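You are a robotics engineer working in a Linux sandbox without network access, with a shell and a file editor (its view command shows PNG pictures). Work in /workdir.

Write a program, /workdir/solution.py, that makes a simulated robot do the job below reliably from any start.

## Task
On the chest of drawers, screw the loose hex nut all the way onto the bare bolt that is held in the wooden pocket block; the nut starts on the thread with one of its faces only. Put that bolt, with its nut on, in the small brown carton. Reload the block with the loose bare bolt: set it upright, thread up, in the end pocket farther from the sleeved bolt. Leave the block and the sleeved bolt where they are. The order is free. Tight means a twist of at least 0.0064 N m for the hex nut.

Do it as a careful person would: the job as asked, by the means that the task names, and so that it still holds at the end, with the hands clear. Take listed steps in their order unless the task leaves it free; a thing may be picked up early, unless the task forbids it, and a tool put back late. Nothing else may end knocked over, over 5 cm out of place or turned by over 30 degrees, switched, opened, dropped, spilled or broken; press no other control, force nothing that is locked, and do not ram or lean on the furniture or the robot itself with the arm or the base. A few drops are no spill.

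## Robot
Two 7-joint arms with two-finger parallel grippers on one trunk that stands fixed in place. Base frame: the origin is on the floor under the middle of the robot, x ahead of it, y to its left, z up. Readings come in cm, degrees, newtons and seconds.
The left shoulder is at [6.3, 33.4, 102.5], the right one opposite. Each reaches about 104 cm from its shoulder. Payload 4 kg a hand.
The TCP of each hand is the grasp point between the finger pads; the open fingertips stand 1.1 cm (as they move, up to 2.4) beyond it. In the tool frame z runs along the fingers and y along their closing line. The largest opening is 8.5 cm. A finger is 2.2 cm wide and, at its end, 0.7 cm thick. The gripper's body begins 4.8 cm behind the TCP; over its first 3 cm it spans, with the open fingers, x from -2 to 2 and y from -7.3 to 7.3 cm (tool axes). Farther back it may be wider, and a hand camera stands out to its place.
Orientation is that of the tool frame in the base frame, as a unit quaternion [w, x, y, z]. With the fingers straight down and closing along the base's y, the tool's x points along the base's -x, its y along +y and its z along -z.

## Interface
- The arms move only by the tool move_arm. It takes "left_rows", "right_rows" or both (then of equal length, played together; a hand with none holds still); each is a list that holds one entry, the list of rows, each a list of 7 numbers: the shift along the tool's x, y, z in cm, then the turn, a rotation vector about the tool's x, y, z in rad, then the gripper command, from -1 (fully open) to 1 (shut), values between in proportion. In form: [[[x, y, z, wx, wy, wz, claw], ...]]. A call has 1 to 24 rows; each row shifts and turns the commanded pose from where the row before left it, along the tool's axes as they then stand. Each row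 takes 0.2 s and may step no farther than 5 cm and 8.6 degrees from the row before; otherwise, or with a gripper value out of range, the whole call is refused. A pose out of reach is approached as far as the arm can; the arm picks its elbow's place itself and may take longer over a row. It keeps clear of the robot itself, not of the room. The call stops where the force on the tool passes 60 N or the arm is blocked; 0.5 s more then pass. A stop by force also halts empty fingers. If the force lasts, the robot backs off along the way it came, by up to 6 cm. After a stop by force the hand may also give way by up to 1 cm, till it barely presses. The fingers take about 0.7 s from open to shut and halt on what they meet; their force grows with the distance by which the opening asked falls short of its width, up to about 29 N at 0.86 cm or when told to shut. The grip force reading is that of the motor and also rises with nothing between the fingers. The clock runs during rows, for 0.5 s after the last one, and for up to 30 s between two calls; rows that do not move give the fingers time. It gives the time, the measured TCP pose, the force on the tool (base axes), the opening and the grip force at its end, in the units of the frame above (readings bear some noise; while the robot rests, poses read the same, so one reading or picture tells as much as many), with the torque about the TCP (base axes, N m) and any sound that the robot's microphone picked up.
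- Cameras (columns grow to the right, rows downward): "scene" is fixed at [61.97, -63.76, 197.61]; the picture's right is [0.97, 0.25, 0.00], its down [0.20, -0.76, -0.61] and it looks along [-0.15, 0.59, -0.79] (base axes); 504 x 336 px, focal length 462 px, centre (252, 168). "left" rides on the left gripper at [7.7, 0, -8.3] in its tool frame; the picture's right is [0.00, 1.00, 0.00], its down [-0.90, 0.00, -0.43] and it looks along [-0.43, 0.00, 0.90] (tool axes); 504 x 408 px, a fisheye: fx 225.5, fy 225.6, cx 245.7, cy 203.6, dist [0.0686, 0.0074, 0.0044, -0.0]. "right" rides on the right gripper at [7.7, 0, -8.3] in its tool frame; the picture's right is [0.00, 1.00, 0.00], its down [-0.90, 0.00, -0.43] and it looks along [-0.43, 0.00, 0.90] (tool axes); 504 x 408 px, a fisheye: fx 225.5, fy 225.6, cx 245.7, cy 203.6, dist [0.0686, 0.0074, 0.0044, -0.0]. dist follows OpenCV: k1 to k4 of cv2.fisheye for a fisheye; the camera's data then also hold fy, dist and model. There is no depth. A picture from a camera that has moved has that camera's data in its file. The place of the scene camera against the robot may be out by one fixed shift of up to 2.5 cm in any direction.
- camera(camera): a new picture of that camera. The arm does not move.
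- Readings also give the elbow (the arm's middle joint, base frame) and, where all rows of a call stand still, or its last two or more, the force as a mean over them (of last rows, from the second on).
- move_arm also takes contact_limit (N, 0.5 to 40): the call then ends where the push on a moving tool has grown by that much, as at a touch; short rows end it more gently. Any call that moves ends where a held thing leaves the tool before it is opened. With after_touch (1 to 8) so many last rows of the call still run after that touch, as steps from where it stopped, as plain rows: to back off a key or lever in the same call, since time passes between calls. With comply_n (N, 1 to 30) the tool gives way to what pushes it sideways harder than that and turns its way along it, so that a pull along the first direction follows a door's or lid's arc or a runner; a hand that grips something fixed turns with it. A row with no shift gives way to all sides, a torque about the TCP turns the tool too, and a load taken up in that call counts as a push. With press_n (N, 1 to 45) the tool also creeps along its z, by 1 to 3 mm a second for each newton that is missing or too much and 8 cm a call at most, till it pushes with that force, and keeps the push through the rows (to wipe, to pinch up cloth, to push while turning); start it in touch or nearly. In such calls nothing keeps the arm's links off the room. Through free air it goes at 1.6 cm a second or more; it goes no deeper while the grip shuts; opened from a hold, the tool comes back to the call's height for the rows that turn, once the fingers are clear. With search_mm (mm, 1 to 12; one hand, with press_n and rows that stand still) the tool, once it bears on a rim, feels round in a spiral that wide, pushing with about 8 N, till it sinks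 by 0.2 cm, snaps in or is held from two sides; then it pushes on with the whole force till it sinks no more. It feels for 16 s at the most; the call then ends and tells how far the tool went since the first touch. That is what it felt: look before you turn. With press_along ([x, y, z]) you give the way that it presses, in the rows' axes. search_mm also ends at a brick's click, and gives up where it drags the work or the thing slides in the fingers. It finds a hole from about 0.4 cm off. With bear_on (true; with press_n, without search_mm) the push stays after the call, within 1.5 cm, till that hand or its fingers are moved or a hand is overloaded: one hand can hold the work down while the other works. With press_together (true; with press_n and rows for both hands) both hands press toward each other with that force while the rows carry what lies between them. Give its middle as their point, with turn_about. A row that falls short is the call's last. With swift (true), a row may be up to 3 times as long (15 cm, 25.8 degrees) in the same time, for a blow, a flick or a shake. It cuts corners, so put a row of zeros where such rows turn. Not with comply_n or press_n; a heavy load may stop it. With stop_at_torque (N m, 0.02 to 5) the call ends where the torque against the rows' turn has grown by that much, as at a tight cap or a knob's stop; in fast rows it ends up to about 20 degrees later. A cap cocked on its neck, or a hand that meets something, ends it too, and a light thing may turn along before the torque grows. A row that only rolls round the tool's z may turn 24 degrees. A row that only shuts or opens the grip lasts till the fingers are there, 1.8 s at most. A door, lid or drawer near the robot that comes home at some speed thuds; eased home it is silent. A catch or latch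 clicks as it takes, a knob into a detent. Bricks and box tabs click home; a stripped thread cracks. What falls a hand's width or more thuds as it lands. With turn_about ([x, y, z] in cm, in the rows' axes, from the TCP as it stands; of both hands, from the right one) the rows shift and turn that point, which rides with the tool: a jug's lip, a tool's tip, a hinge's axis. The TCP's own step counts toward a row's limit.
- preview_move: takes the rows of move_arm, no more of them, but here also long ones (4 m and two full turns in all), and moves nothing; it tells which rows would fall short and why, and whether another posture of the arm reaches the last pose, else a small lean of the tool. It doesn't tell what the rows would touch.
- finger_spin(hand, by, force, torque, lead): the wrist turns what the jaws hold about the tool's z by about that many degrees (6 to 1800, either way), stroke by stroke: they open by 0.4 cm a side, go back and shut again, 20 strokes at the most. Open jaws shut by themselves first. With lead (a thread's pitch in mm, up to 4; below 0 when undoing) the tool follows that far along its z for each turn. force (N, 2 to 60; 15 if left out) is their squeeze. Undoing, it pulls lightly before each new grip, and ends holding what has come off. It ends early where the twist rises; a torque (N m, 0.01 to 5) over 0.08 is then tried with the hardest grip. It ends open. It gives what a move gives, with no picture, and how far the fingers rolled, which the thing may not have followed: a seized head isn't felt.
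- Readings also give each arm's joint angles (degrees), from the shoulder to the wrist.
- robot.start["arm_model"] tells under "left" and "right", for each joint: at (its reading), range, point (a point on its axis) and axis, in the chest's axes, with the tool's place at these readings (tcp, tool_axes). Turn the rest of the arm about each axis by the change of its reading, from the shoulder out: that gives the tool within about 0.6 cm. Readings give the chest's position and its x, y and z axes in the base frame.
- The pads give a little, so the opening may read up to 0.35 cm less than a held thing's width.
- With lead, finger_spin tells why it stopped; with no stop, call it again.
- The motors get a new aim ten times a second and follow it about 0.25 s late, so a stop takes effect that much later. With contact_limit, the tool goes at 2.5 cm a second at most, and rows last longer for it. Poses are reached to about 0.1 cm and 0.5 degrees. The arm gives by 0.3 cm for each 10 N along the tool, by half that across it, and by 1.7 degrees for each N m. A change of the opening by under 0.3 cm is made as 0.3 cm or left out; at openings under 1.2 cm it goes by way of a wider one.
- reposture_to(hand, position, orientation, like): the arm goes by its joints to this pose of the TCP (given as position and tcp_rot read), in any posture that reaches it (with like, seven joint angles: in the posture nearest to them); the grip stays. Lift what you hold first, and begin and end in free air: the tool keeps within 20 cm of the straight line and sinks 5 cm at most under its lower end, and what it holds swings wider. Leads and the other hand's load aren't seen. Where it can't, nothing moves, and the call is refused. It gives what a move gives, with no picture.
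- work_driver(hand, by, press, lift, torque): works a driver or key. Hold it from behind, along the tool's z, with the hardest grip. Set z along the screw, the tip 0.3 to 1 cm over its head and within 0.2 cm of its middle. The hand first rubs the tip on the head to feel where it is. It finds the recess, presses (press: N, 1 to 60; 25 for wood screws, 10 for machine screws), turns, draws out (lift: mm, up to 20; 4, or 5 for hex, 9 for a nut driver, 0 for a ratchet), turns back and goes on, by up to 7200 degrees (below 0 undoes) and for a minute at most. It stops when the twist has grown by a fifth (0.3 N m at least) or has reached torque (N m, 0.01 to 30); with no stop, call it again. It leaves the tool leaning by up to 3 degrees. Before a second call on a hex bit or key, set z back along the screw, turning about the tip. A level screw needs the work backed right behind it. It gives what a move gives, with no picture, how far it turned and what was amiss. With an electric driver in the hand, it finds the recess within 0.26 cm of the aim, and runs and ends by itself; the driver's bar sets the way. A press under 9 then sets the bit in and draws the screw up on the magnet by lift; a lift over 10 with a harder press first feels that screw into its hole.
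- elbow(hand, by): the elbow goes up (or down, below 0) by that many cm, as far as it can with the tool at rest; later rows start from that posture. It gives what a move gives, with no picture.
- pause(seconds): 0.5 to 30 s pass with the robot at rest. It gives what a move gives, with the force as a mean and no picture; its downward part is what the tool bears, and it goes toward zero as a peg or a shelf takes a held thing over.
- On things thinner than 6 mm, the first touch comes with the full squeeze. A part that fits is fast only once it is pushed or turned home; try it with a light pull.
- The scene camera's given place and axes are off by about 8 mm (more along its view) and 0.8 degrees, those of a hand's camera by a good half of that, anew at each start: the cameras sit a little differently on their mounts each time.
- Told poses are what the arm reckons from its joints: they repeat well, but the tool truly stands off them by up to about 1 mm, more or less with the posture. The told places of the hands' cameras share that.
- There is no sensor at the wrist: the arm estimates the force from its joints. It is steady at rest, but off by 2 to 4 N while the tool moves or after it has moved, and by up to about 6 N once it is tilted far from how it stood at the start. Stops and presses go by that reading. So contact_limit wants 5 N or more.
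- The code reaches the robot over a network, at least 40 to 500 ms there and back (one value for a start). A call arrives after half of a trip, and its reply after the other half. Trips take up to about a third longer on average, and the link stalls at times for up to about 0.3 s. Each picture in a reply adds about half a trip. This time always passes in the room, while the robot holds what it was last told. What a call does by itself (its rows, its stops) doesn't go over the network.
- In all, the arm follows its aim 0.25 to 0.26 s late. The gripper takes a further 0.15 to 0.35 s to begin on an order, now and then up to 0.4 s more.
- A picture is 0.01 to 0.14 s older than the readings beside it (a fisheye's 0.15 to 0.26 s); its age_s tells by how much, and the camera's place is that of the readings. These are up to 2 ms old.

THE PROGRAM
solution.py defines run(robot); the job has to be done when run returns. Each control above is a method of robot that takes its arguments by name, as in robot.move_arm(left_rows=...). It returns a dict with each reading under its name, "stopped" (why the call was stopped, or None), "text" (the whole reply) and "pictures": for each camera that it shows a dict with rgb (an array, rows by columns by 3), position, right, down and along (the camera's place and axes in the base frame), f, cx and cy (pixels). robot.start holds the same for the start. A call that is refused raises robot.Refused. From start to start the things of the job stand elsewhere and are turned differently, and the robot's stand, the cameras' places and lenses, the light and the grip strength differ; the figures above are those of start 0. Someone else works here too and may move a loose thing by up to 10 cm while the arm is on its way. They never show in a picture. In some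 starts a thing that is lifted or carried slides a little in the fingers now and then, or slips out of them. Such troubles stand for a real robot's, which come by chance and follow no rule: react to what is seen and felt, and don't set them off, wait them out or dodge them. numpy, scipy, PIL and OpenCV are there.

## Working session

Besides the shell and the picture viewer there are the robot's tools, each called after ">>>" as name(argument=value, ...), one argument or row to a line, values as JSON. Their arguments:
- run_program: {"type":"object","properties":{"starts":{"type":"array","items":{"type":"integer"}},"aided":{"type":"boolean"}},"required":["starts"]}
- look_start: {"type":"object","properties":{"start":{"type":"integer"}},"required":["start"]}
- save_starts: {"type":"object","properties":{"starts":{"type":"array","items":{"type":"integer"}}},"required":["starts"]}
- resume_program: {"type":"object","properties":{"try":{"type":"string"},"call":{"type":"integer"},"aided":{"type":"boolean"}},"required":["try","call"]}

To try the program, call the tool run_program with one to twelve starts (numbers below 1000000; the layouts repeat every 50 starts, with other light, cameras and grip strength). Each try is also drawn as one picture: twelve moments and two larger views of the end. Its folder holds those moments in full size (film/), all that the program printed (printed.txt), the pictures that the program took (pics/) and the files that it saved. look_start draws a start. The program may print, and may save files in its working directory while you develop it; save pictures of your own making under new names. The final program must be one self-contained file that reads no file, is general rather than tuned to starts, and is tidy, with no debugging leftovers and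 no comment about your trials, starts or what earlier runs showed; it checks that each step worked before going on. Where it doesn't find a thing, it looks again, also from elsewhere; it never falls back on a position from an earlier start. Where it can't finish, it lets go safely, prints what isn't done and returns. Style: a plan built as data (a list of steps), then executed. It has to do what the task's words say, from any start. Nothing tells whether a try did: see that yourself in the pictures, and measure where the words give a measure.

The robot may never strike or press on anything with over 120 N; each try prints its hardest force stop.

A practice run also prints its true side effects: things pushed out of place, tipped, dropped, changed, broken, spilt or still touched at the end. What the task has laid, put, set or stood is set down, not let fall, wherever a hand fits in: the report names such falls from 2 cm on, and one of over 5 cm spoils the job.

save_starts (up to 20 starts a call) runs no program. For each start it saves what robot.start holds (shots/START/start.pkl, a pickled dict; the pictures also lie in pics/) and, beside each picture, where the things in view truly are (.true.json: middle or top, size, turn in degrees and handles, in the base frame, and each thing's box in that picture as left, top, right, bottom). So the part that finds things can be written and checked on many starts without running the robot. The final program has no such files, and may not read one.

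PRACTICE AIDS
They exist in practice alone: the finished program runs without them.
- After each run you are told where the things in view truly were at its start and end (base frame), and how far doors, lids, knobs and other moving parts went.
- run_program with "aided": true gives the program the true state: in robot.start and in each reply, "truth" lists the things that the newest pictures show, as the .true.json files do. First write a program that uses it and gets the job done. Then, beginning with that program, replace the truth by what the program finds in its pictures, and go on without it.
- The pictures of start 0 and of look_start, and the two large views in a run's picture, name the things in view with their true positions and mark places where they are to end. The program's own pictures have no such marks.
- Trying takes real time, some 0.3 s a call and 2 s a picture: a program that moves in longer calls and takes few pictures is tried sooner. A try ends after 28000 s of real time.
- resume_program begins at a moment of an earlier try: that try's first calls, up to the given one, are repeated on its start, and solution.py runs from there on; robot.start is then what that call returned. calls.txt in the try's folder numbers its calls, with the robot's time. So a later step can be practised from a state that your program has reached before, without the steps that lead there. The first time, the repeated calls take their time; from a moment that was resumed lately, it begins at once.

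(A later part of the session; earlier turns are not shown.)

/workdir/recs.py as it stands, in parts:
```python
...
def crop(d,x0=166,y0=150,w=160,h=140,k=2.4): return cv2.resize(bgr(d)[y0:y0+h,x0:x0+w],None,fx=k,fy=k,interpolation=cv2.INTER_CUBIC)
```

View /workdir/ends030.png

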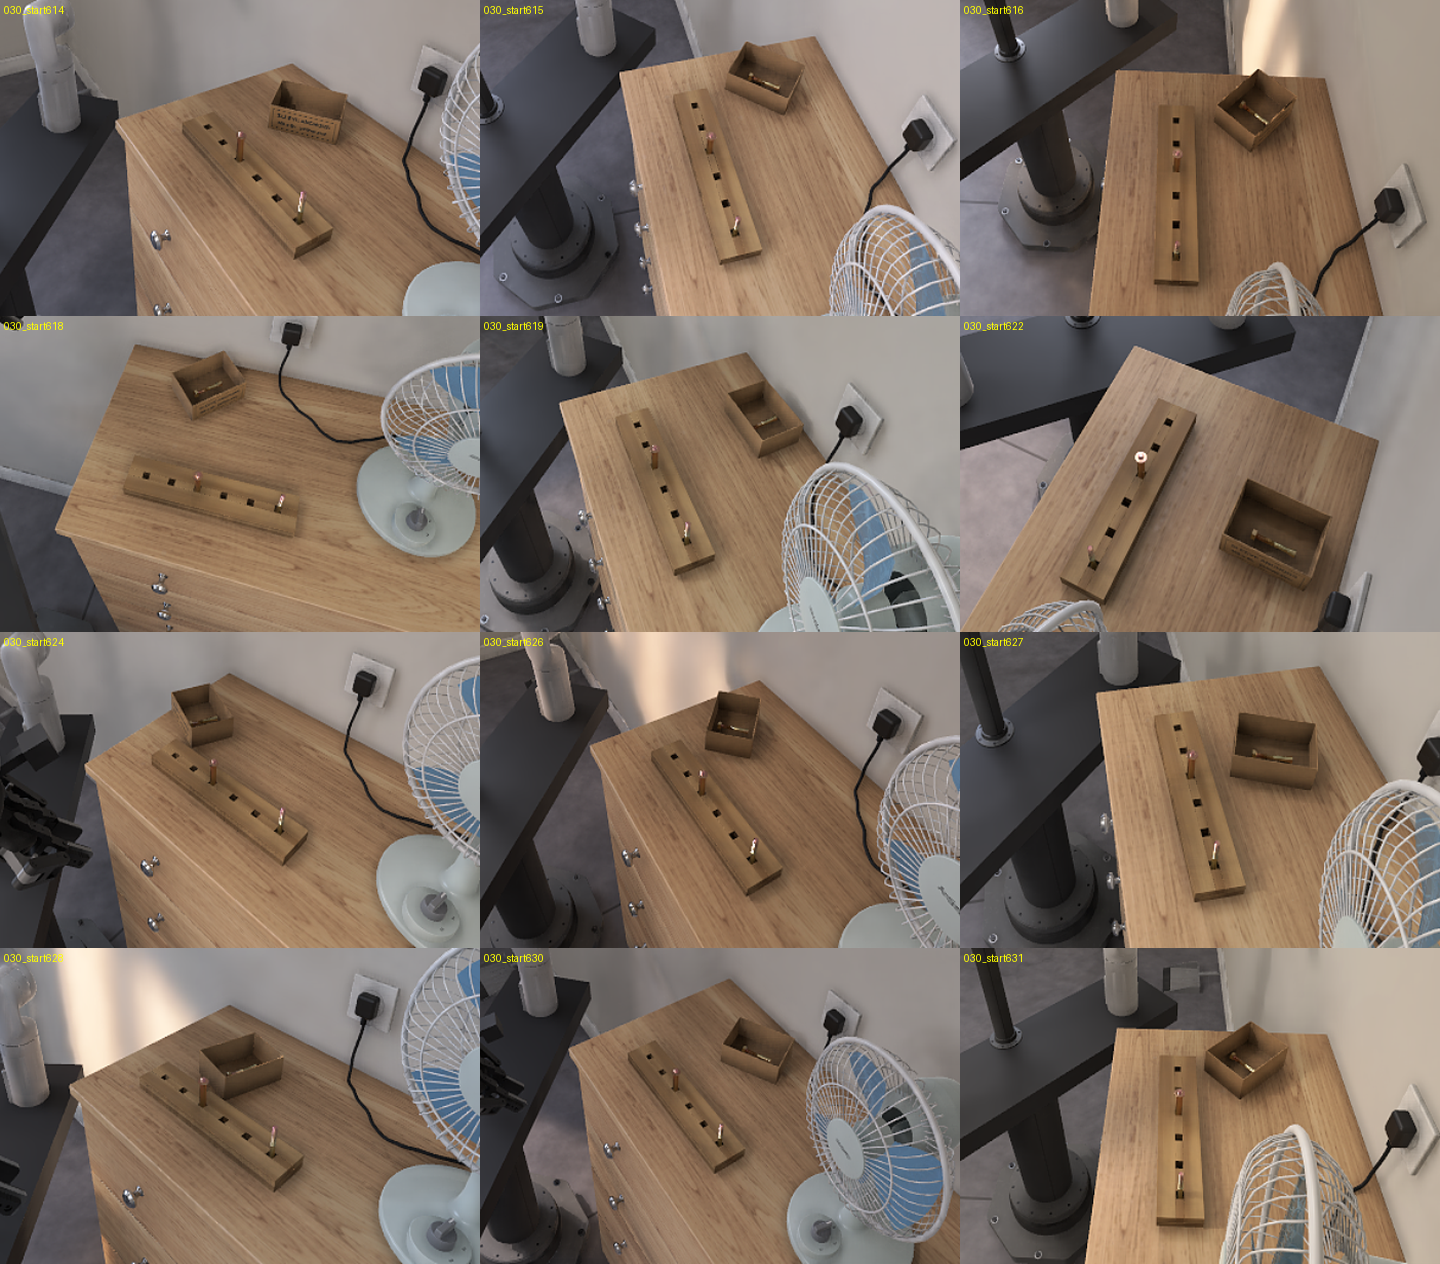

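>>> run_program(
  starts=[650,651,652,655,656,657,659,660,661,662,667,682],
)

```text
start 650: the program ran to its end; ended at 517 s after 219 calls; force stops 0; side effects: none; picture: runs/031_start650/film.png
truly, at the start (base frame, cm): cone bolt middle [61.2, -7.4, 99.4], turned 135.0 degrees; small carton middle [57.0, 19.1, 97.5], turned -84.0 degrees; cone bolt middle [55.4, -16.5, 95.5], turned -45.0 degrees; first pocket of the block top [61.2, -7.4, 96.2], turned 135.0 degrees; flat washer middle [50.6, 3.2, 102.1], turned -165.0 degrees; expansion sleeve middle [50.6, 3.2, 99.5], turned -165.0 degrees; pocket block middle [52.3, 1.4, 96.2], turned 135.0 degrees; hex nut middle [62.9, 5.0, 95.3], turned 45.0 degrees
truly, at the end (base frame, cm): cone bolt middle [57.3, 19.1, 96.0], turned -97.0 degrees; small carton middle [57.0, 19.1, 97.5], turned -84.0 degrees; cone bolt middle [61.2, -7.5, 99.4], turned 91.0 degrees; first pocket of the block top [61.2, -7.4, 96.2], turned 135.0 degrees; hex nut middle [54.3, 18.7, 96.1], turned -84.0 degrees; flat washer middle [50.6, 3.2, 102.0], turned -165.0 degrees; expansion sleeve middle [50.6, 3.2, 99.5], turned -165.0 degrees; sleeved and washered bolt middle [50.6, 3.2, 99.4], turned -165.0 degrees; pocket block middle [52.4, 1.4, 96.2], turned 135.0 degrees
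truly, parts that move: desk fan vanes turns from 0 (shut) to 180 (open) degrees: 0 at the start, 0 to 0 on the way, 0 at the end; desk fan speed dial turns from 0 (shut) to 120 (open) degrees: 0 at the start, 0 to 0 on the way, 0 at the end; top chest drawer slides from 0 (shut) to 343 (open) mm: 0 at the start, 0 to 0 on the way, 0 at the end; second chest drawer slides from 0 (shut) to 343 (open) mm: 0 at the start, 0 to 0 on the way, 0 at the end
Could not lay the bolt in the carton: the carton is no longer where it was.
The job is done.

start 651: the program ran to its end; ended at 447 s after 192 calls; force stops 0; side effects: none; picture: runs/031_start651/film.png
truly, at the start (base frame, cm): cone bolt middle [61.2, -14.5, 99.4], turned 135.0 degrees; small carton middle [51.0, 17.2, 97.5], turned -67.0 degrees; cone bolt middle [55.4, -23.6, 95.5], turned -45.0 degrees; first pocket of the block top [61.2, -14.5, 96.2], turned 135.0 degrees; expansion sleeve middle [50.6, -3.9, 99.5], turned -165.0 degrees; pocket block middle [52.3, -5.6, 96.2], turned 135.0 degrees; hex nut middle [62.9, -2.1, 95.3], turned 45.0 degrees
truly, at the end (base frame, cm): cone bolt middle [51.1, 17.3, 96.0], turned -71.0 degrees; small carton middle [51.0, 17.2, 97.5], turned -67.0 degrees; cone bolt middle [61.1, -14.5, 99.4], turned 89.0 degrees; first pocket of the block top [61.1, -14.5, 96.2], turned 135.0 degrees; hex nut middle [48.4, 16.1, 96.1], turned -66.0 degrees; flat washer middle [50.5, -3.9, 102.0], turned -165.0 degrees; expansion sleeve middle [50.5, -3.9, 99.5], turned -165.0 degrees; sleeved and washered bolt middle [50.5, -3.9, 99.4], turned -165.0 degrees; pocket block middle [52.3, -5.6, 96.2], turned 135.0 degrees
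truly, parts that move: desk fan vanes turns from 0 (shut) to 180 (open) degrees: 0 at the start, 0 to 0 on the way, 0 at the end; top chest drawer slides from 0 (shut) to 343 (open) mm: 0 at the start, 0 to 0 on the way, 0 at the end; desk fan speed dial turns from 0 (shut) to 120 (open) degrees: 0 at the start, 0 to 0 on the way, 0 at the end; second chest drawer slides from 0 (shut) to 343 (open) mm: 0 at the start, 0 to 0 on the way, 0 at the end
The job is done.

start 652: the program ran to its end; ended at 464 s after 205 calls; force stops 0; side effects: none; picture: runs/031_start652/film.png
truly, at the start (base frame, cm): cone bolt middle [61.2, -14.5, 99.4], turned 135.0 degrees; small carton middle [55.4, 18.7, 97.5], turned -151.0 degrees; cone bolt middle [55.4, -23.6, 95.5], turned -45.0 degrees; first pocket of the block top [61.2, -14.5, 96.2], turned 135.0 degrees; flat washer middle [50.6, -3.9, 102.1], turned -165.0 degrees; expansion sleeve middle [50.6, -3.9, 99.5], turned -165.0 degrees; pocket block middle [52.3, -5.7, 96.2], turned 135.0 degrees; hex nut middle [62.9, -2.1, 95.3], turned 45.0 degrees; desk fan plug middle [80.5, 9.8, 109.0], turned -45.0 degrees
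truly, at the end (base frame, cm): cone bolt middle [55.7, 18.7, 96.0], turned -64.0 degrees; small carton middle [55.4, 18.7, 97.5], turned -151.0 degrees; cone bolt middle [61.4, -14.5, 99.4], turned 90.0 degrees; first pocket of the block top [61.4, -14.5, 96.2], turned 135.0 degrees; hex nut middle [53.1, 17.1, 96.1], turned -59.0 degrees; flat washer middle [50.8, -4.0, 102.0], turned -165.0 degrees; expansion sleeve middle [50.8, -4.0, 99.5], turned -165.0 degrees; sleeved and washered bolt middle [50.8, -4.0, 99.4], turned -165.0 degrees; pocket block middle [52.5, -5.7, 96.2], turned 135.0 degrees
truly, parts that move: desk fan vanes turns from 0 (shut) to 180 (open) degrees: 0 at the start, 0 to 0 on the way, 0 at the end; top chest drawer slides from 0 (shut) to 343 (open) mm: 0 at the start, 0 to 0 on the way, 0 at the end; desk fan speed dial turns from 0 (shut) to 120 (open) degrees: 0 at the start, 0 to 0 on the way, 0 at the end; second chest drawer slides from 0 (shut) to 343 (open) mm: 0 at the start, 0 to 0 on the way, 0 at the end
The job is done.

start 655: the program ran to its end; ended at 477 s after 204 calls; force stops 0; side effects: none; picture: runs/031_start655/film.png
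truly, at the start (base frame, cm): cone bolt middle [61.2, -14.5, 99.4], turned 135.0 degrees; small carton middle [52.3, 17.6, 97.5], turned 139.0 degrees; cone bolt middle [55.4, -23.6, 95.5], turned -45.0 degrees; first pocket of the block top [61.2, -14.5, 96.2], turned 135.0 degrees; expansion sleeve middle [50.6, -3.9, 99.5], turned -165.0 degrees; pocket block middle [52.3, -5.7, 96.2], turned 135.0 degrees; hex nut middle [62.9, -2.1, 95.3], turned 45.0 degrees; desk fan plug middle [80.5, 9.8, 109.0], turned -45.0 degrees
truly, at the end (base frame, cm): cone bolt middle [52.5, 17.5, 96.0], turned -47.0 degrees; small carton middle [52.3, 17.6, 97.5], turned 139.0 degrees; cone bolt middle [61.6, -14.5, 99.4], turned 89.0 degrees; first pocket of the block top [61.6, -14.6, 96.2], turned 135.0 degrees; hex nut middle [50.5, 15.2, 96.1], turned -41.0 degrees; flat washer middle [50.9, -4.1, 102.0], turned -165.0 degrees; expansion sleeve middle [50.9, -4.1, 99.5], turned -165.0 degrees; sleeved and washered bolt middle [50.9, -4.1, 99.4], turned -165.0 degrees; pocket block middle [52.7, -5.8, 96.2], turned 135.0 degrees
truly, parts that move: desk fan vanes turns from 0 (shut) to 180 (open) degrees: 0 at the start, 0 to 0 on the way, 0 at the end; top chest drawer slides from 0 (shut) to 343 (open) mm: 0 at the start, 0 to 0 on the way, 0 at the end; desk fan speed dial turns from 0 (shut) to 120 (open) degrees: 0 at the start, 0 to 0 on the way, 0 at the end; second chest drawer slides from 0 (shut) to 343 (open) mm: 0 at the start, 0 to 0 on the way, 0 at the end
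The job is done.

start 656: the program ran to its end; ended at 485 s after 198 calls; force stops 0; side effects: none; picture: runs/031_start656/film.png
truly, at the start (base frame, cm): cone bolt middle [61.2, -14.5, 99.4], turned 135.0 degrees; small carton middle [56.8, 25.4, 97.5], turned 41.0 degrees; cone bolt middle [55.4, -23.6, 95.5], turned -45.0 degrees; first pocket of the block top [61.2, -14.5, 96.2], turned 135.0 degrees; expansion sleeve middle [50.6, -3.9, 99.5], turned -165.0 degrees; pocket block middle [52.3, -5.7, 96.2], turned 135.0 degrees; hex nut middle [62.9, -2.1, 95.3], turned 45.0 degrees
truly, at the end (base frame, cm): cone bolt middle [57.2, 24.9, 96.0], turned -50.0 degrees; small carton middle [56.8, 25.4, 97.5], turned 41.0 degrees; cone bolt middle [61.3, -14.6, 99.4], turned 89.0 degrees; first pocket of the block top [61.3, -14.5, 96.2], turned 135.0 degrees; hex nut middle [55.1, 22.8, 96.1], turned -44.0 degrees; flat washer middle [50.6, -3.9, 102.0], turned -165.0 degrees; expansion sleeve middle [50.6, -3.9, 99.5], turned -165.0 degrees; sleeved and washered bolt middle [50.6, -3.9, 99.4], turned -165.0 degrees; pocket block middle [52.4, -5.7, 96.2], turned 135.0 degrees
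truly, parts that move: desk fan vanes turns from 0 (shut) to 180 (open) degrees: 0 at the start, 0 to 0 on the way, 0 at the end; top chest drawer slides from 0 (shut) to 343 (open) mm: 0 at the start, 0 to 0 on the way, 0 at the end; desk fan speed dial turns from 0 (shut) to 120 (open) degrees: 0 at the start, 0 to 0 on the way, 0 at the end; second chest drawer slides from 0 (shut) to 343 (open) mm: 0 at the start, 0 to 0 on the way, 0 at the end
The job is done.

start 657: the program ran to its end; ended at 157 s after 88 calls; force stops 0; side effects: none; picture: runs/031_start657/film.png
truly, at the start (base frame, cm): cone bolt middle [68.2, -7.4, 99.4], turned 135.0 degrees; small carton middle [70.1, 23.3, 97.5], turned 98.0 degrees; cone bolt middle [62.5, -16.5, 95.5], turned -45.0 degrees; first pocket of the block top [68.2, -7.4, 96.2], turned 135.0 degrees; flat washer middle [57.6, 3.2, 102.1], turned -165.0 degrees; expansion sleeve middle [57.6, 3.2, 99.5], turned -165.0 degrees; pocket block middle [59.4, 1.4, 96.2], turned 135.0 degrees
truly, at the end (base frame, cm): cone bolt middle [69.9, 5.1, 98.2], turned 107.0 degrees; small carton middle [70.1, 23.3, 97.5], turned 98.0 degrees; cone bolt middle [62.5, -16.5, 95.5], turned -45.0 degrees; first pocket of the block top [68.0, -7.7, 96.2], turned 134.0 degrees; flat washer middle [57.5, 3.0, 102.0], turned -166.0 degrees; expansion sleeve middle [57.5, 3.0, 99.5], turned -166.0 degrees; pocket block middle [59.3, 1.2, 96.2], turned 134.0 degrees; hex nut middle [69.9, 5.1, 101.7], turned 45.0 degrees
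truly, parts that move: top chest drawer slides from 0 (shut) to 343 (open) mm: 0 at the start, 0 to 0 on the way, 0 at the end; desk fan speed dial turns from 0 (shut) to 120 (open) degrees: 0 at the start, 0 to 0 on the way, 0 at the end; desk fan vanes turns from 0 (shut) to 180 (open) degrees: 0 at the start, 0 to 0 on the way, 0 at the end; second chest drawer slides from 0 (shut) to 343 (open) mm: 0 at the start, 0 to 0 on the way, 0 at the end
Could not start the nut on the bare bolt: the bolt's thread does not show.
Could not start the nut on the bare bolt: the bolt's thread does not show.
Could not clear the hands: it found no way there; nothing moved.
Could not start the nut on the bare bolt: the bolt's thread does not show.
Could not start the nut on the bare bolt: the bolt's thread does not show.
Could not clear the hands: it found no way there; nothing moved.
Could not start the nut on the bare bolt: the bolt's thread does not show.
Not done: start the nut on the bare bolt; screw the nut home; find the carton; take the bolt with its nut; lay the bolt in the carton; measure the empty end pocket; pick up the loose bolt; stand the loose bolt in the end pocket; check that it stands upright

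start 659: the program ran to its end; ended at 574 s after 255 calls; force stops 0; side effects: none; picture: runs/031_start659/film.png
truly, at the start (base frame, cm): cone bolt middle [71.8, -11.0, 99.4], turned 135.0 degrees; small carton middle [67.7, 19.0, 97.5], turned 167.0 degrees; cone bolt middle [66.0, -20.1, 95.5], turned -45.0 degrees; first pocket of the block top [71.8, -11.0, 96.2], turned 135.0 degrees; flat washer middle [61.2, -0.4, 102.1], turned -165.0 degrees; expansion sleeve middle [61.2, -0.4, 99.5], turned -165.0 degrees; pocket block middle [62.9, -2.1, 96.2], turned 135.0 degrees
truly, at the end (base frame, cm): cone bolt middle [68.1, 18.6, 96.0], turned -106.0 degrees; small carton middle [67.7, 19.0, 97.5], turned 167.0 degrees; cone bolt middle [72.0, -10.9, 99.4], turned 90.0 degrees; first pocket of the block top [72.1, -10.9, 96.2], turned 135.0 degrees; hex nut middle [65.1, 19.2, 96.1], turned -101.0 degrees; flat washer middle [61.4, -0.4, 102.0], turned -165.0 degrees; expansion sleeve middle [61.4, -0.4, 99.5], turned -165.0 degrees; sleeved and washered bolt middle [61.4, -0.4, 99.4], turned -165.0 degrees
truly, parts that move: top chest drawer slides from 0 (shut) to 343 (open) mm: 0 at the start, 0 to 0 on the way, 0 at the end; desk fan speed dial turns from 0 (shut) to 120 (open) degrees: 0 at the start, 0 to 0 on the way, 0 at the end; desk fan vanes turns from 0 (shut) to 180 (open) degrees: 0 at the start, 0 to 0 on the way, 0 at the end; second chest drawer slides from 0 (shut) to 343 (open) mm: 0 at the start, 0 to 0 on the way, 0 at the end
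Could not stand the loose bolt in the end pocket: the bolt's foot does not go into the pocket.
The job is done.

start 660: the program ran to its end; ended at 440 s after 198 calls; force stops 0; side effects: none; picture: runs/031_start660/film.png
truly, at the start (base frame, cm): cone bolt middle [57.6, -10.9, 99.4], turned 135.0 degrees; small carton middle [53.7, 19.0, 97.5], turned 13.0 degrees; cone bolt middle [51.9, -20.1, 95.5], turned -45.0 degrees; first pocket of the block top [57.6, -10.9, 96.2], turned 135.0 degrees; flat washer middle [47.0, -0.3, 102.1], turned -165.0 degrees; expansion sleeve middle [47.0, -0.3, 99.5], turned -165.0 degrees; pocket block middle [48.8, -2.1, 96.2], turned 135.0 degrees; hex nut middle [59.4, 1.4, 95.3], turned 45.0 degrees; desk fan plug middle [76.9, 13.3, 109.0], turned -45.0 degrees
truly, at the end (base frame, cm): cone bolt middle [54.0, 18.5, 96.0], turned -83.0 degrees; small carton middle [53.7, 19.0, 97.5], turned 13.0 degrees; cone bolt middle [57.9, -10.8, 99.4], turned 89.0 degrees; first pocket of the block top [57.9, -10.9, 96.2], turned 135.0 degrees; hex nut middle [51.1, 17.7, 96.1], turned -75.0 degrees; flat washer middle [47.2, -0.4, 102.0], turned -165.0 degrees; expansion sleeve middle [47.2, -0.4, 99.5], turned -165.0 degrees; sleeved and washered bolt middle [47.2, -0.4, 99.4], turned -165.0 degrees; pocket block middle [49.0, -2.1, 96.2], turned 135.0 degrees; desk fan plug middle [76.9, 13.3, 109.0], turned -45.0 degrees
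truly, parts that move: desk fan vanes turns from 0 (shut) to 180 (open) degrees: 0 at the start, 0 to 0 on the way, 0 at the end; desk fan speed dial turns from 0 (shut) to 120 (open) degrees: 0 at the start, 0 to 0 on the way, 0 at the end; top chest drawer slides from 0 (shut) to 343 (open) mm: 0 at the start, 0 to 0 on the way, 0 at the end; second chest drawer slides from 0 (shut) to 343 (open) mm: 0 at the start, 0 to 0 on the way, 0 at the end
The job is done.

start 661: the program ran to its end; ended at 530 s after 201 calls; force stops 0; side effects: none; picture: runs/031_start661/film.png
truly, at the start (base frame, cm): cone bolt middle [68.2, -14.5, 99.4], turned 135.0 degrees; small carton middle [55.1, 18.9, 97.5], turned 21.0 degrees; cone bolt middle [62.5, -23.6, 95.5], turned -45.0 degrees; first pocket of the block top [68.2, -14.5, 96.2], turned 135.0 degrees; flat washer middle [57.6, -3.9, 102.1], turned -165.0 degrees; expansion sleeve middle [57.6, -3.9, 99.5], turned -165.0 degrees; pocket block middle [59.4, -5.6, 96.2], turned 135.0 degrees; hex nut middle [70.0, -2.1, 95.3], turned 45.0 degrees
truly, at the end (base frame, cm): cone bolt middle [55.4, 18.6, 96.1], turned 122.0 degrees; small carton middle [55.1, 18.9, 97.5], turned 21.0 degrees; cone bolt middle [68.3, -14.4, 99.4], turned 92.0 degrees; first pocket of the block top [68.3, -14.4, 96.2], turned 135.0 degrees; hex nut middle [52.7, 17.4, 96.2], turned -67.0 degrees; flat washer middle [57.7, -3.8, 102.0], turned -165.0 degrees; expansion sleeve middle [57.7, -3.8, 99.5], turned -165.0 degrees; sleeved and washered bolt middle [57.7, -3.8, 99.4], turned -165.0 degrees; pocket block middle [59.5, -5.6, 96.2], turned 135.0 degrees
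truly, parts that move: top chest drawer slides from 0 (shut) to 343 (open) mm: 0 at the start, 0 to 0 on the way, 0 at the end; desk fan speed dial turns from 0 (shut) to 120 (open) degrees: 0 at the start, 0 to 0 on the way, 0 at the end; desk fan vanes turns from 0 (shut) to 180 (open) degrees: 0 at the start, 0 to 0 on the way, 0 at the end; second chest drawer slides from 0 (shut) to 343 (open) mm: 0 at the start, 0 to 0 on the way, 0 at the end
The job is done.

start 662: the program ran to its end; ended at 456 s after 208 calls; force stops 0; side effects: none; picture: runs/031_start662/film.png
truly, at the start (base frame, cm): cone bolt middle [71.8, -11.0, 99.4], turned 135.0 degrees; small carton middle [63.8, 17.1, 97.5], turned -63.0 degrees; cone bolt middle [66.0, -20.1, 95.5], turned -45.0 degrees; first pocket of the block top [71.8, -11.0, 96.2], turned 135.0 degrees; flat washer middle [61.2, -0.4, 102.1], turned -165.0 degrees; expansion sleeve middle [61.2, -0.4, 99.5], turned -165.0 degrees; pocket block middle [62.9, -2.1, 96.2], turned 135.0 degrees
truly, at the end (base frame, cm): cone bolt middle [64.1, 16.7, 96.0], turned -67.0 degrees; small carton middle [63.8, 17.1, 97.5], turned -63.0 degrees; cone bolt middle [71.8, -10.9, 99.4], turned 88.0 degrees; first pocket of the block top [71.8, -11.0, 96.2], turned 135.0 degrees; hex nut middle [61.5, 15.2, 96.1], turned -60.0 degrees; flat washer middle [61.2, -0.4, 102.0], turned -165.0 degrees; expansion sleeve middle [61.2, -0.4, 99.5], turned -165.0 degrees; sleeved and washered bolt middle [61.2, -0.4, 99.4], turned -165.0 degrees
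truly, parts that move: top chest drawer slides from 0 (shut) to 343 (open) mm: 0 at the start, 0 to 0 on the way, 0 at the end; desk fan speed dial turns from 0 (shut) to 120 (open) degrees: 0 at the start, 0 to 0 on the way, 0 at the end; desk fan vanes turns from 0 (shut) to 180 (open) degrees: 0 at the start, 0 to 0 on the way, 0 at the end; second chest drawer slides from 0 (shut) to 343 (open) mm: 0 at the start, 0 to 0 on the way, 0 at the end
The job is done.

start 667: the program ran to its end; ended at 479 s after 197 calls; force stops 0; side effects: none; picture: runs/031_start667/film.png
truly, at the start (base frame, cm): cone bolt middle [57.6, -10.9, 99.4], turned 135.0 degrees; small carton middle [55.6, 18.1, 97.5], turned -56.0 degrees; cone bolt middle [51.9, -20.1, 95.5], turned -45.0 degrees; first pocket of the block top [57.6, -10.9, 96.2], turned 135.0 degrees; flat washer middle [47.0, -0.3, 102.1], turned -165.0 degrees; expansion sleeve middle [47.0, -0.3, 99.5], turned -165.0 degrees; pocket block middle [48.8, -2.1, 96.2], turned 135.0 degrees; hex nut middle [59.4, 1.4, 95.3], turned 45.0 degrees; desk fan plug middle [76.9, 13.3, 109.0], turned -45.0 degrees
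truly, at the end (base frame, cm): cone bolt middle [55.9, 18.1, 96.0], turned -64.0 degrees; small carton middle [55.6, 18.1, 97.5], turned -56.0 degrees; cone bolt middle [57.5, -10.9, 99.4], turned 90.0 degrees; first pocket of the block top [57.5, -11.0, 96.2], turned 135.0 degrees; hex nut middle [53.5, 16.3, 96.1], turned -53.0 degrees; flat washer middle [47.0, -0.4, 102.0], turned -165.0 degrees; expansion sleeve middle [47.0, -0.4, 99.5], turned -165.0 degrees; sleeved and washered bolt middle [47.0, -0.4, 99.4], turned -165.0 degrees; pocket block middle [48.7, -2.1, 96.2], turned 135.0 degrees; desk fan plug middle [76.9, 13.3, 109.0], turned -45.0 degrees
truly, parts that move: desk fan vanes turns from 0 (shut) to 180 (open) degrees: 0 at the start, 0 to 0 on the way, 0 at the end; desk fan speed dial turns from 0 (shut) to 120 (open) degrees: 0 at the start, 0 to 0 on the way, 0 at the end; top chest drawer slides from 0 (shut) to 343 (open) mm: 0 at the start, 0 to 0 on the way, 0 at the end; second chest drawer slides from 0 (shut) to 343 (open) mm: 0 at the start, 0 to 0 on the way, 0 at the end
The job is done.

start 682: the program ran to its end; ended at 489 s after 198 calls; force stops 0; side effects: none; picture: runs/031_start682/film.png
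truly, at the start (base frame, cm): cone bolt middle [68.2, -14.5, 99.4], turned 135.0 degrees; small carton middle [66.2, 18.1, 97.5], turned -151.0 degrees; cone bolt middle [62.5, -23.6, 95.5], turned -45.0 degrees; first pocket of the block top [68.2, -14.5, 96.2], turned 135.0 degrees; flat washer middle [57.6, -3.9, 102.1], turned -165.0 degrees; expansion sleeve middle [57.6, -3.9, 99.5], turned -165.0 degrees; pocket block middle [59.4, -5.7, 96.2], turned 135.0 degrees
truly, at the end (base frame, cm): cone bolt middle [66.5, 17.9, 96.0], turned -64.0 degrees; small carton middle [66.2, 18.1, 97.5], turned -151.0 degrees; cone bolt middle [68.1, -14.6, 99.4], turned 90.0 degrees; first pocket of the block top [68.2, -14.6, 96.2], turned 135.0 degrees; hex nut middle [63.9, 16.4, 96.1], turned -59.0 degrees; flat washer middle [57.6, -3.9, 102.0], turned -165.0 degrees; expansion sleeve middle [57.6, -3.9, 99.5], turned -165.0 degrees; sleeved and washered bolt middle [57.6, -3.9, 99.4], turned -165.0 degrees; pocket block middle [59.4, -5.7, 96.2], turned 135.0 degrees
truly, parts that move: top chest drawer slides from 0 (shut) to 343 (open) mm: 0 at the start, 0 to 0 on the way, 0 at the end; desk fan speed dial turns from 0 (shut) to 120 (open) degrees: 0 at the start, 0 to 0 on the way, 0 at the end; desk fan vanes turns from 0 (shut) to 180 (open) degrees: 0 at the start, 0 to 0 on the way, 0 at the end; second chest drawer slides from 0 (shut) to 343 (open) mm: 0 at the start, 0 to 0 on the way, 0 at the end
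The job is done.
```

```bash
cd /workdir && ls runs/031_start657/pics | head -60; cat runs/031_start657/calls.txt | head -60 | tr '\n' ';'; ls *.py | tr '\n' ' '; cat tail.py
```

```text
000_left.json
000_left.png
000_right.json
000_right.png
000_scene.json
000_scene.png
005_right.json
005_right.png
008_right.json
008_right.png
011_right.json
011_right.png
013_right.json
013_right.png
015_right.json
015_right.png
018_right.json
018_right.png
020_right.json
020_right.png
033_right.json
033_right.png
047_right.json
047_right.png
050_right.json
050_right.png
058_right.json
058_right.png
060_right.json
060_right.png
068_right.json
068_right.png
070_right.json
070_right.png
080_right.json
080_right.png
082_right.json
082_right.png
089_right.json
089_right.png
092_right.json
092_right.png
1 6.8 s reposture_to;2 14.1 s reposture_to;3 14.2 s camera;4 15.0 s move_arm;5 17.9 s move_arm;6 18.0 s camera;7 19.4 s move_arm;8 19.4 s camera;9 20.9 s move_arm;10 21.0 s camera;11 22.5 s move_arm;12 22.5 s camera;13 25.1 s move_arm;14 25.1 s camera;15 28.3 s move_arm;16 28.4 s camera;17 31.4 s move_arm;18 35.3 s move_arm;19 36.2 s move_arm;20 37.6 s move_arm;21 38.9 s move_arm;22 40.1 s move_arm;23 41.6 s move_arm;24 44.0 s move_arm;25 45.5 s move_arm;26 45.6 s camera;27 47.0 s move_arm;28 48.3 s move_arm;29 49.7 s move_arm;30 51.0 s move_arm;31 54.2 s move_arm;32 55.1 s move_arm;33 56.1 s move_arm;34 57.6 s move_arm;35 59.0 s move_arm;36 60.3 s move_arm;37 60.4 s camera;38 63.0 s move_arm;39 63.9 s move_arm;40 64.0 s camera;41 65.0 s move_arm;42 69.0 s move_arm;43 70.3 s reposture_to;44 74.4 s move_arm;45 76.0 s move_arm;46 76.0 s camera;47 78.6 s move_arm;48 78.7 s camera;49 79.7 s move_arm;50 83.8 s move_arm;51 88.0 s move_arm;52 89.5 s move_arm;53 89.6 s camera;54 92.5 s move_arm;55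 92.5 s camera;56 93.5 s move_arm;57 98.2 s move_arm;58 101.1 s reposture_to;59 105.3 s move_arm;60 106.8 s move_arm;aid1.py aid2.py aid3.py build.py cam.py dev.py ends.py inj.py lay.py lib.py lib2.py mk.py recs.py sh.py show1.py solution.py summ.py summ2.py t1.py t10.py t11.py t12.py t13.py t14.py t15.py t16.py t17.py t18.py t19.py t2.py t20.py t21.py t22.py t23.py t24.py t25.py t26.py t27.py t28.py t29.py t3.py t30.py t31.py t32.py t33.py t34.py t35.py t36.py t4.py t5.py t6.py t7.py t8.py t9.py t_ik.py tail.py tail_i.py tail_r.py tile.py import sys as _sys, pickle as _pickle, time as _time, traceback as _tb
np.set_printoptions(precision=2,suppress=True,linewidth=220)
_S=dict(n=0,T={},t0=_time.time(),clock=0,calls=0)
def _caller(k=2):
    f=_sys._getframe(k); out=[]
    while f:
        if f.f_code.co_qualname.startswith(('Job.','Bench.')) and '<' not in f.f_code.co_qualname: out.append(f.f_code.co_name)
        f=f.f_back
    return out
def _note(r):
    T=_S['T']; seen=set()
    for t in r.get('truth') or []:
        n=t['name']
        if 'centre' not in t: continue
        if n=='cone bolt':
            c=np.array(t['centre'])
            if 'B' in T and 'L' in T:
                n=min('BL',key=lambda k:np.linalg.norm(c-T[k]['centre']))
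                j=_S['job']
                for h,k in ((j.left,'B'),(j.right,'L')):
                    if h.holds(LOOSE_BOLT) and np.linalg.norm(c-h.tcp)<5: n=k
            else: n='B' if t['tilt']<45 else 'L'
        o=T.get(n)
        if o and np.linalg.norm(np.array(o['centre'])-t['centre'])>0.25: print('   *',n,'->',t['centre'],t.get('yaw'),t.get('tilt'))
        T[n]=t
def _look2(self):
    r=self.robot.camera(camera=self.side); v=View(r['pictures'][self.side],self,self.offset); _note(r); c=_caller(); tag=c[-1]+('-'+c[-2] if len(c)>1 else '')
    _pickle.dump(dict(pic=r['pictures'][self.side],truth=r.get('truth'),known=dict(_S['T']),tcp=self.tcp,axes=self.axes,gap=self.gap,side=self.side,tag=tag,offset=self.offset,block=_S['job'].block,carton=_S['job'].carton),open(f"rec_{_S['n']:03d}_{tag}.pkl",'wb'))
    print(f"  look {_S['n']} {tag} tcp={self.tcp} gap={self.gap} q={np.round(self.joints).astype(int).tolist()}"); _S['n']+=1
    return v
Hand.look=_look2
def _fmt(x):
    if isinstance(x,(list,tuple)): return '('+' '.join(map(_fmt,x))+')'
    if isinstance(x,(float,np.floating)): return f'{x:.2f}'
    if isinstance(x,Pose): return f'P{x.point} h{x.heading:.0f} t{x.tilt:.0f} r{x.roll:.0f} hold{x.hold}'
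    return str(x)
def _spy(owner,name,always=False):
    f=owner[name] if isinstance(owner,dict) else getattr(owner,name)
    def g(*a,**k):
        r=f(*a,**k)
        if always or _sys._getframe(1).f_code.co_qualname.startswith(('Job.','Bench.')): print('   ',name,_fmt(r[-1:] if name=='choose' else r))
        return r
    if isinstance(owner,dict): owner[name]=g
    else: setattr(owner,name,g)
for _n in 'read_block find_block camera_offset fit_disc find_cartons metal_in_carton standing_bolts fit_foot fit_pocket uncovered'.split(): _spy(globals(),_n)
for _n in 'nut_has_caught nut_descent aim_foot poke lean_in choose lying'.split(): _spy(Job,_n,True)
_room=Arm.room
def _room2(self,route):
    r=_room(self,route)
    if 'merit' in _sys._getframe(1).f_code.co_name: g=route[-1]; print(f"      room {r:.0f} h{g.heading:.0f} r{g.roll:.0f}")
    return r
Arm.room=_room2
_feel=Arm.feel
def _feel2(self,goal,*a,**k):
    r=_feel(self,goal,*a,**k); print(f"    feel {r} at={self.at(goal.hold)} goal={goal.point} F={self.force} gap={self.gap}"); return r
Arm.feel=_feel2
_read=Arm.read
def _read2(self,r):
    g=getattr(self,'gap',None); _read(self,r); _S['clock']=r['clock']; _S['calls']+=1
    odd=[l[:200] for l in r['text'].split('\n') if l and not l.startswith(('left_','right_','chest','clock','right joints','left joints')) and 'changed by as much' not in l]
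    if odd and not r.get('pictures'): print('    !',_caller()[:1],odd)
    if g is not None and self.opening==0 and g<1.7 and abs(g-self.gap)>.1: print('    ! gap',g,'->',self.gap,_caller()[:1])
Arm.read=_read2
def _timed(step):
    def act(job):
        _S['job']=job; print(f"== {step.goal} t={_S['clock']} real={_time.time()-_S['t0']:.0f} calls={_S['calls']}"); step.action(job)
    return replace(step,action=act)
PLAN[:]=[_timed(s) for s in PLAN]
_run=run
def run(robot):
    out=_sys.stdout; _sys.stdout=open('log.txt','w',buffering=1)
    try: _run(robot)
    except Exception: print(_tb.format_exc())
    print('end t=',_S['clock']); _sys.stdout=out
    L=open('log.txt').read().split('\n')
    print('\n'.join(l[:160] for l in L if l.startswith(('Could','Not done','The job','Traceback'))))
```

View /workdir/runs/031_start657/film.png

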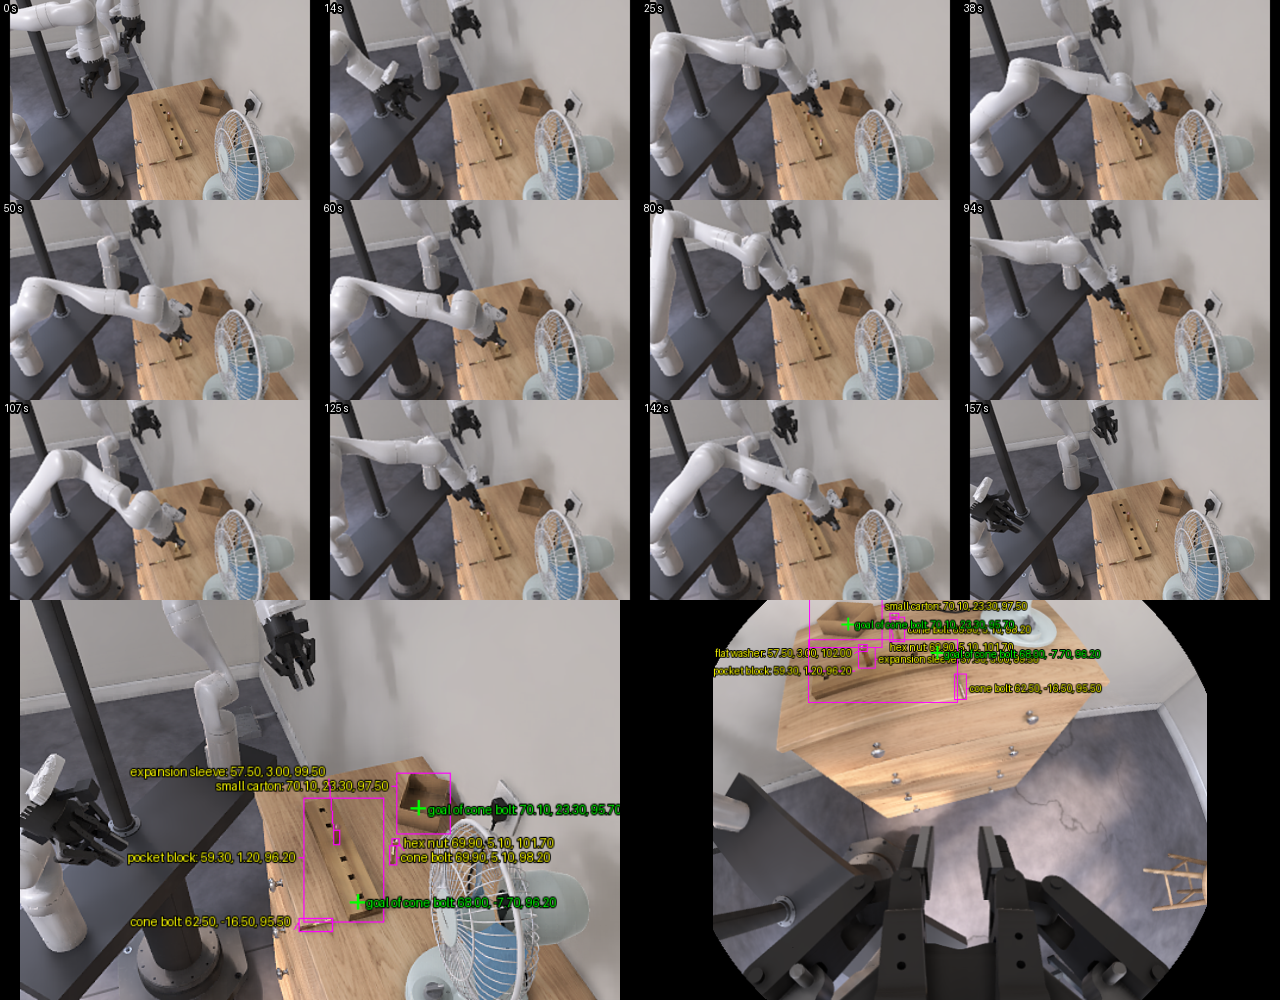

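```bash
cd /workdir && python - <<'E'
from PIL import Image,ImageDraw
d='runs/031_start657/pics/'
names=['020','033','047','050']
out=Image.new('RGB',(1400,1140))
for i,n in enumerate(names):
    im=Image.open(d+n+'_right.png').convert('RGB').crop((130,110,370,305)).resize((700,570),Image.BICUBIC)
    ImageDraw.Draw(im).text((4,4),n,fill=(255,255,0)); out.paste(im,(700*(i%2),570*(i//2)))
out.save('v657.png')
E
cat runs/031_start657/pics/047_right.json; ls runs/029_start534/pics | head -30 | tr '\n' ' '; sed -n 20,45p runs/029_start534/calls.txt | tr '\n' ';'; grep -n -A22 "start the nut" runs/029_start534/log.txt
```

```text
{"position": [67.85, -7.95, 116.79], "right": [0.9554, -0.2951, -0.0013], "down": [-0.2944, -0.9525, -0.0783], "along": [0.0219, 0.0752, -0.9969], "f": 225.5, "cx": 245.7, "cy": 203.6, "fy": 225.6, "dist": [0.0686, 0.0074, 0.0044, -0.0], "model": "fisheye", "age_s": 0.234}000_left.json 000_left.png 000_right.json 000_right.png 000_scene.json 000_scene.png 005_right.json 005_right.png 009_right.json 009_right.png 011_right.json 011_right.png 013_right.json 013_right.png 016_right.json 016_right.png 018_right.json 018_right.png 021_right.json 021_right.png 023_right.json 023_right.png 035_right.json 035_right.png 046_right.json 046_right.png 163_left.json 163_left.png 165_left.json 165_left.png 20 42.6 s move_arm;21 43.9 s move_arm;22 45.5 s move_arm;23 47.1 s move_arm;24 48.9 s move_arm;25 51.5 s move_arm;26 53.4 s move_arm;27 53.7 s camera;28 55.5 s move_arm;29 58.9 s move_arm;30 63.3 s move_arm;31 64.9 s move_arm;32 66.5 s move_arm;33 68.0 s move_arm;34 69.9 s move_arm;35 70.2 s camera;36 72.1 s move_arm;37 73.7 s move_arm;38 75.5 s move_arm;39 76.8 s move_arm;40 81.7 s move_arm;41 83.3 s move_arm;42 84.9 s move_arm;43 89.3 s move_arm;44 91.4 s move_arm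;45 96.2 s move_arm;25:== start the nut on the bare bolt t=48.9 real=54 calls=18
26-  look 8 start_nut-aim_nut tcp=[ 67.4  -10.14 105.94] gap=1.4 q=[-7, 42, -35, 55, -2, 70, 56]
27-    fit_disc ([ 67.48  -9.55 103.59] 0.91)
28-    fit_disc ([ 68.18  -7.44 102.35] 0.87)
29-    feel True at=[ 68.23  -7.48 103.  ] goal=[ 68.18  -7.44 102.47] F=[ 2.1 -0.6 -0.8] gap=1.4
30-  look 9 start_nut-nut_has_caught tcp=[ 66.77  -5.97 105.67] gap=1.35 q=[49, 49, 25, 43, 20, 84, -82]
31-    uncovered 0.00
32-    nut_has_caught True
33-== screw the nut home t=76.8 real=103 calls=31
34-    feel True at=[ 68.29  -7.35 102.87] goal=[ 68.18  -7.44 102.12] F=[-0.1 -0.9  0.3] gap=0.0
35-    nut_descent 0.45
36-    feel True at=[ 68.3   -7.35 102.87] goal=[ 68.18  -7.44 102.12] F=[ 2.1 -3.5  0.2] gap=0.0
37-    nut_descent 0.45
38-== find the carton t=305.0 real=415 calls=114
39-  look 10 find_carton-calibrate tcp=[ 55.16   8.06 109.07] gap=8.53 q=[22, 13, -5, 91, 1, 46, 0]
40-  look 11 find_carton-calibrate tcp=[ 55.16   8.07 109.07] gap=2.55 q=[22, 13, -5, 91, 1, 46, 0]
41-    camera_offset [ 0.19 -0.06  0.5 ]
42-  look 12 find_carton-seek tcp=[ 67.22  18.95 108.97] gap=2.55 q=[13, 23, 0, 77, -1, 50, 1]
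43-    find_cartons ([ 74.96  16.54 100.05 -40.5 ] [ 73.82  17.47 100.05 -40.  ] [ 58.79   2.53 100.05  41.  ])
44-== take the bolt with its nut t=324.6 real=441 calls=121
45-      room 47 h-13 r0
46-      room 51 h-8 r0
47-      room 55 h-3 r0
```

View /workdir/v657.png

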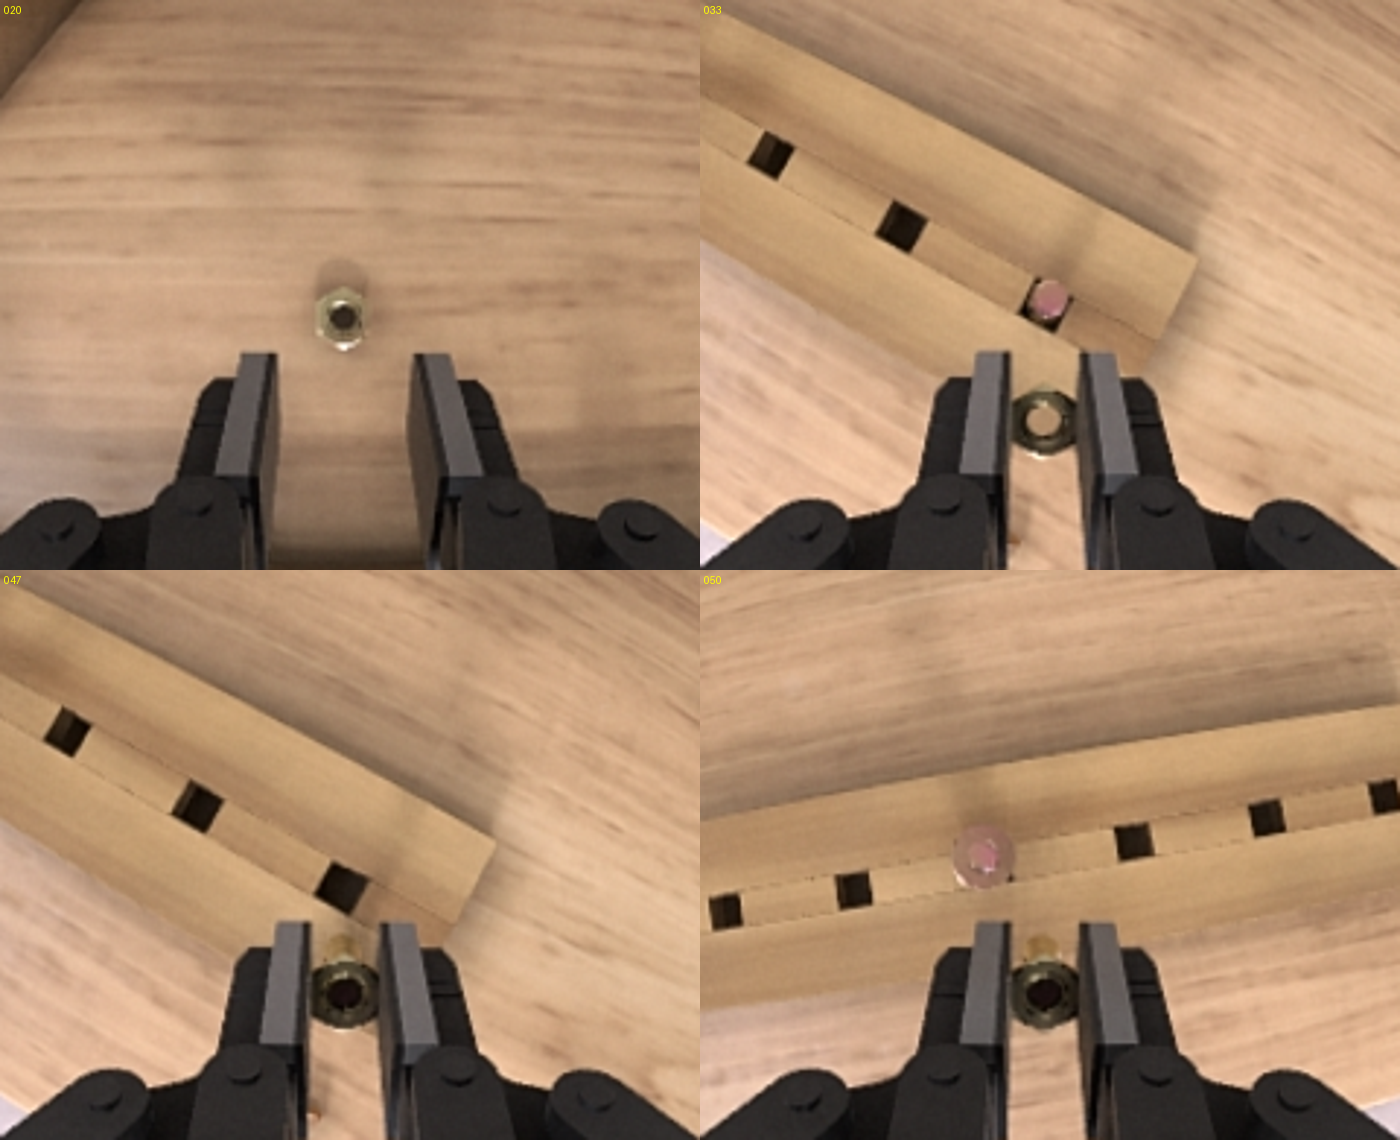

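```bash
cd /workdir && cat > probe.py <<'E'
def run(robot):
    s=robot.start
    print({k:s[k] for k in s if k.startswith('right_')}, s.get('stopped'))
    print([l for l in s['text'].split('\n') if not l.startswith(('left','right','chest'))])
    r=robot.camera(camera='right')
    for t in r.get('truth') or []:
        if t['name'] in('cone bolt','hex nut','pocket block'): print(t['name'],t.get('centre'),t.get('yaw'),t.get('tilt'))
E
cp probe.py solution.py
```

```text
(no output)
```

>>> resume_program(
  try="031_start657",
  call=30,
  aided=true,
)

```text
start 657: the program ran to its end; ended at 51 s after 1 calls; force stops 0; side effects: nut is still touched; picture: runs/032_start657/film.png
truly, at the start (base frame, cm): cone bolt middle [68.2, -7.4, 99.4], turned 135.0 degrees; small carton middle [70.1, 23.3, 97.5], turned 98.0 degrees; cone bolt middle [62.5, -16.5, 95.5], turned -45.0 degrees; first pocket of the block top [68.2, -7.4, 96.2], turned 135.0 degrees; flat washer middle [57.6, 3.2, 102.1], turned -165.0 degrees; expansion sleeve middle [57.6, 3.2, 99.5], turned -165.0 degrees; pocket block middle [59.4, 1.4, 96.2], turned 135.0 degrees
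truly, at the end (base frame, cm): cone bolt middle [68.2, -7.4, 99.4], turned 135.0 degrees; small carton middle [70.1, 23.3, 97.5], turned 98.0 degrees; cone bolt middle [62.5, -16.5, 95.5], turned -45.0 degrees; first pocket of the block top [68.2, -7.4, 96.2], turned 135.0 degrees; hex nut middle [68.3, -7.5, 103.7], turned 73.0 degrees; flat washer middle [57.6, 3.2, 102.1], turned -165.0 degrees; pocket block middle [59.4, 1.4, 96.2], turned 135.0 degrees; expansion sleeve middle [57.6, 3.2, 99.5], turned -165.0 degrees; sleeved and washered bolt middle [57.6, 3.2, 99.4], turned -165.0 degrees; desk fan speed dial middle [87.3, -21.4, 99.7], turned to 0.0 degrees (shut 0.0, open 120.0); top chest drawer middle [71.3, -6.5, 81.0], slid to 0.0 (shut 0.0, open 34.3); desk fan middle [93.0, -17.4, 114.9], turned -55.0 degrees; desk fan cord middle [90.2, 4.1, 96.7]; desk fan vanes middle [89.6, -19.8, 121.5], turned to 0.0 degrees (shut 0.0, open 180.0); desk fan plug middle [87.5, 16.9, 109.0], turned -45.0 degrees
truly, parts that move: top chest drawer slides from 0 (shut) to 343 (open) mm: 0 at the start, 0 to 0 on the way, 0 at the end; desk fan speed dial turns from 0 (shut) to 120 (open) degrees: 0 at the start, 0 to 0 on the way, 0 at the end; desk fan vanes turns from 0 (shut) to 180 (open) degrees: 0 at the start, 0 to 0 on the way, 0 at the end; second chest drawer slides from 0 (shut) to 343 (open) mm: 0 at the start, 0 to 0 on the way, 0 at the end
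{'right_position': [68.1, -8.02, 106.06], 'right_tcp_rot': [-0.152, 0.777, 0.574, 0.208], 'right_force': [1.3, 1.7, 0.1], 'right_mean force': [1.31, 1.69, 0.28], 'right_moment': [-0.29, -0.07, 0.16], 'right_finger_gap': 1.36, 'right_gripper_force': 25.3, 'right_joint angles': [-3.5, 43.7, -33.7, 52.5, -1.4, 70.5, 54.8], 'right_elbow': [34.71, -35.41, 133.09]} None
['clock: 51.0']
cone bolt [68.2, -7.4, 99.4] 135.0 0
cone bolt [62.5, -16.5, 95.5] -45.0 92
hex nut [68.3, -7.5, 103.7] 73.0 0
pocket block [59.4, 1.4, 96.2] 135.0 0
```

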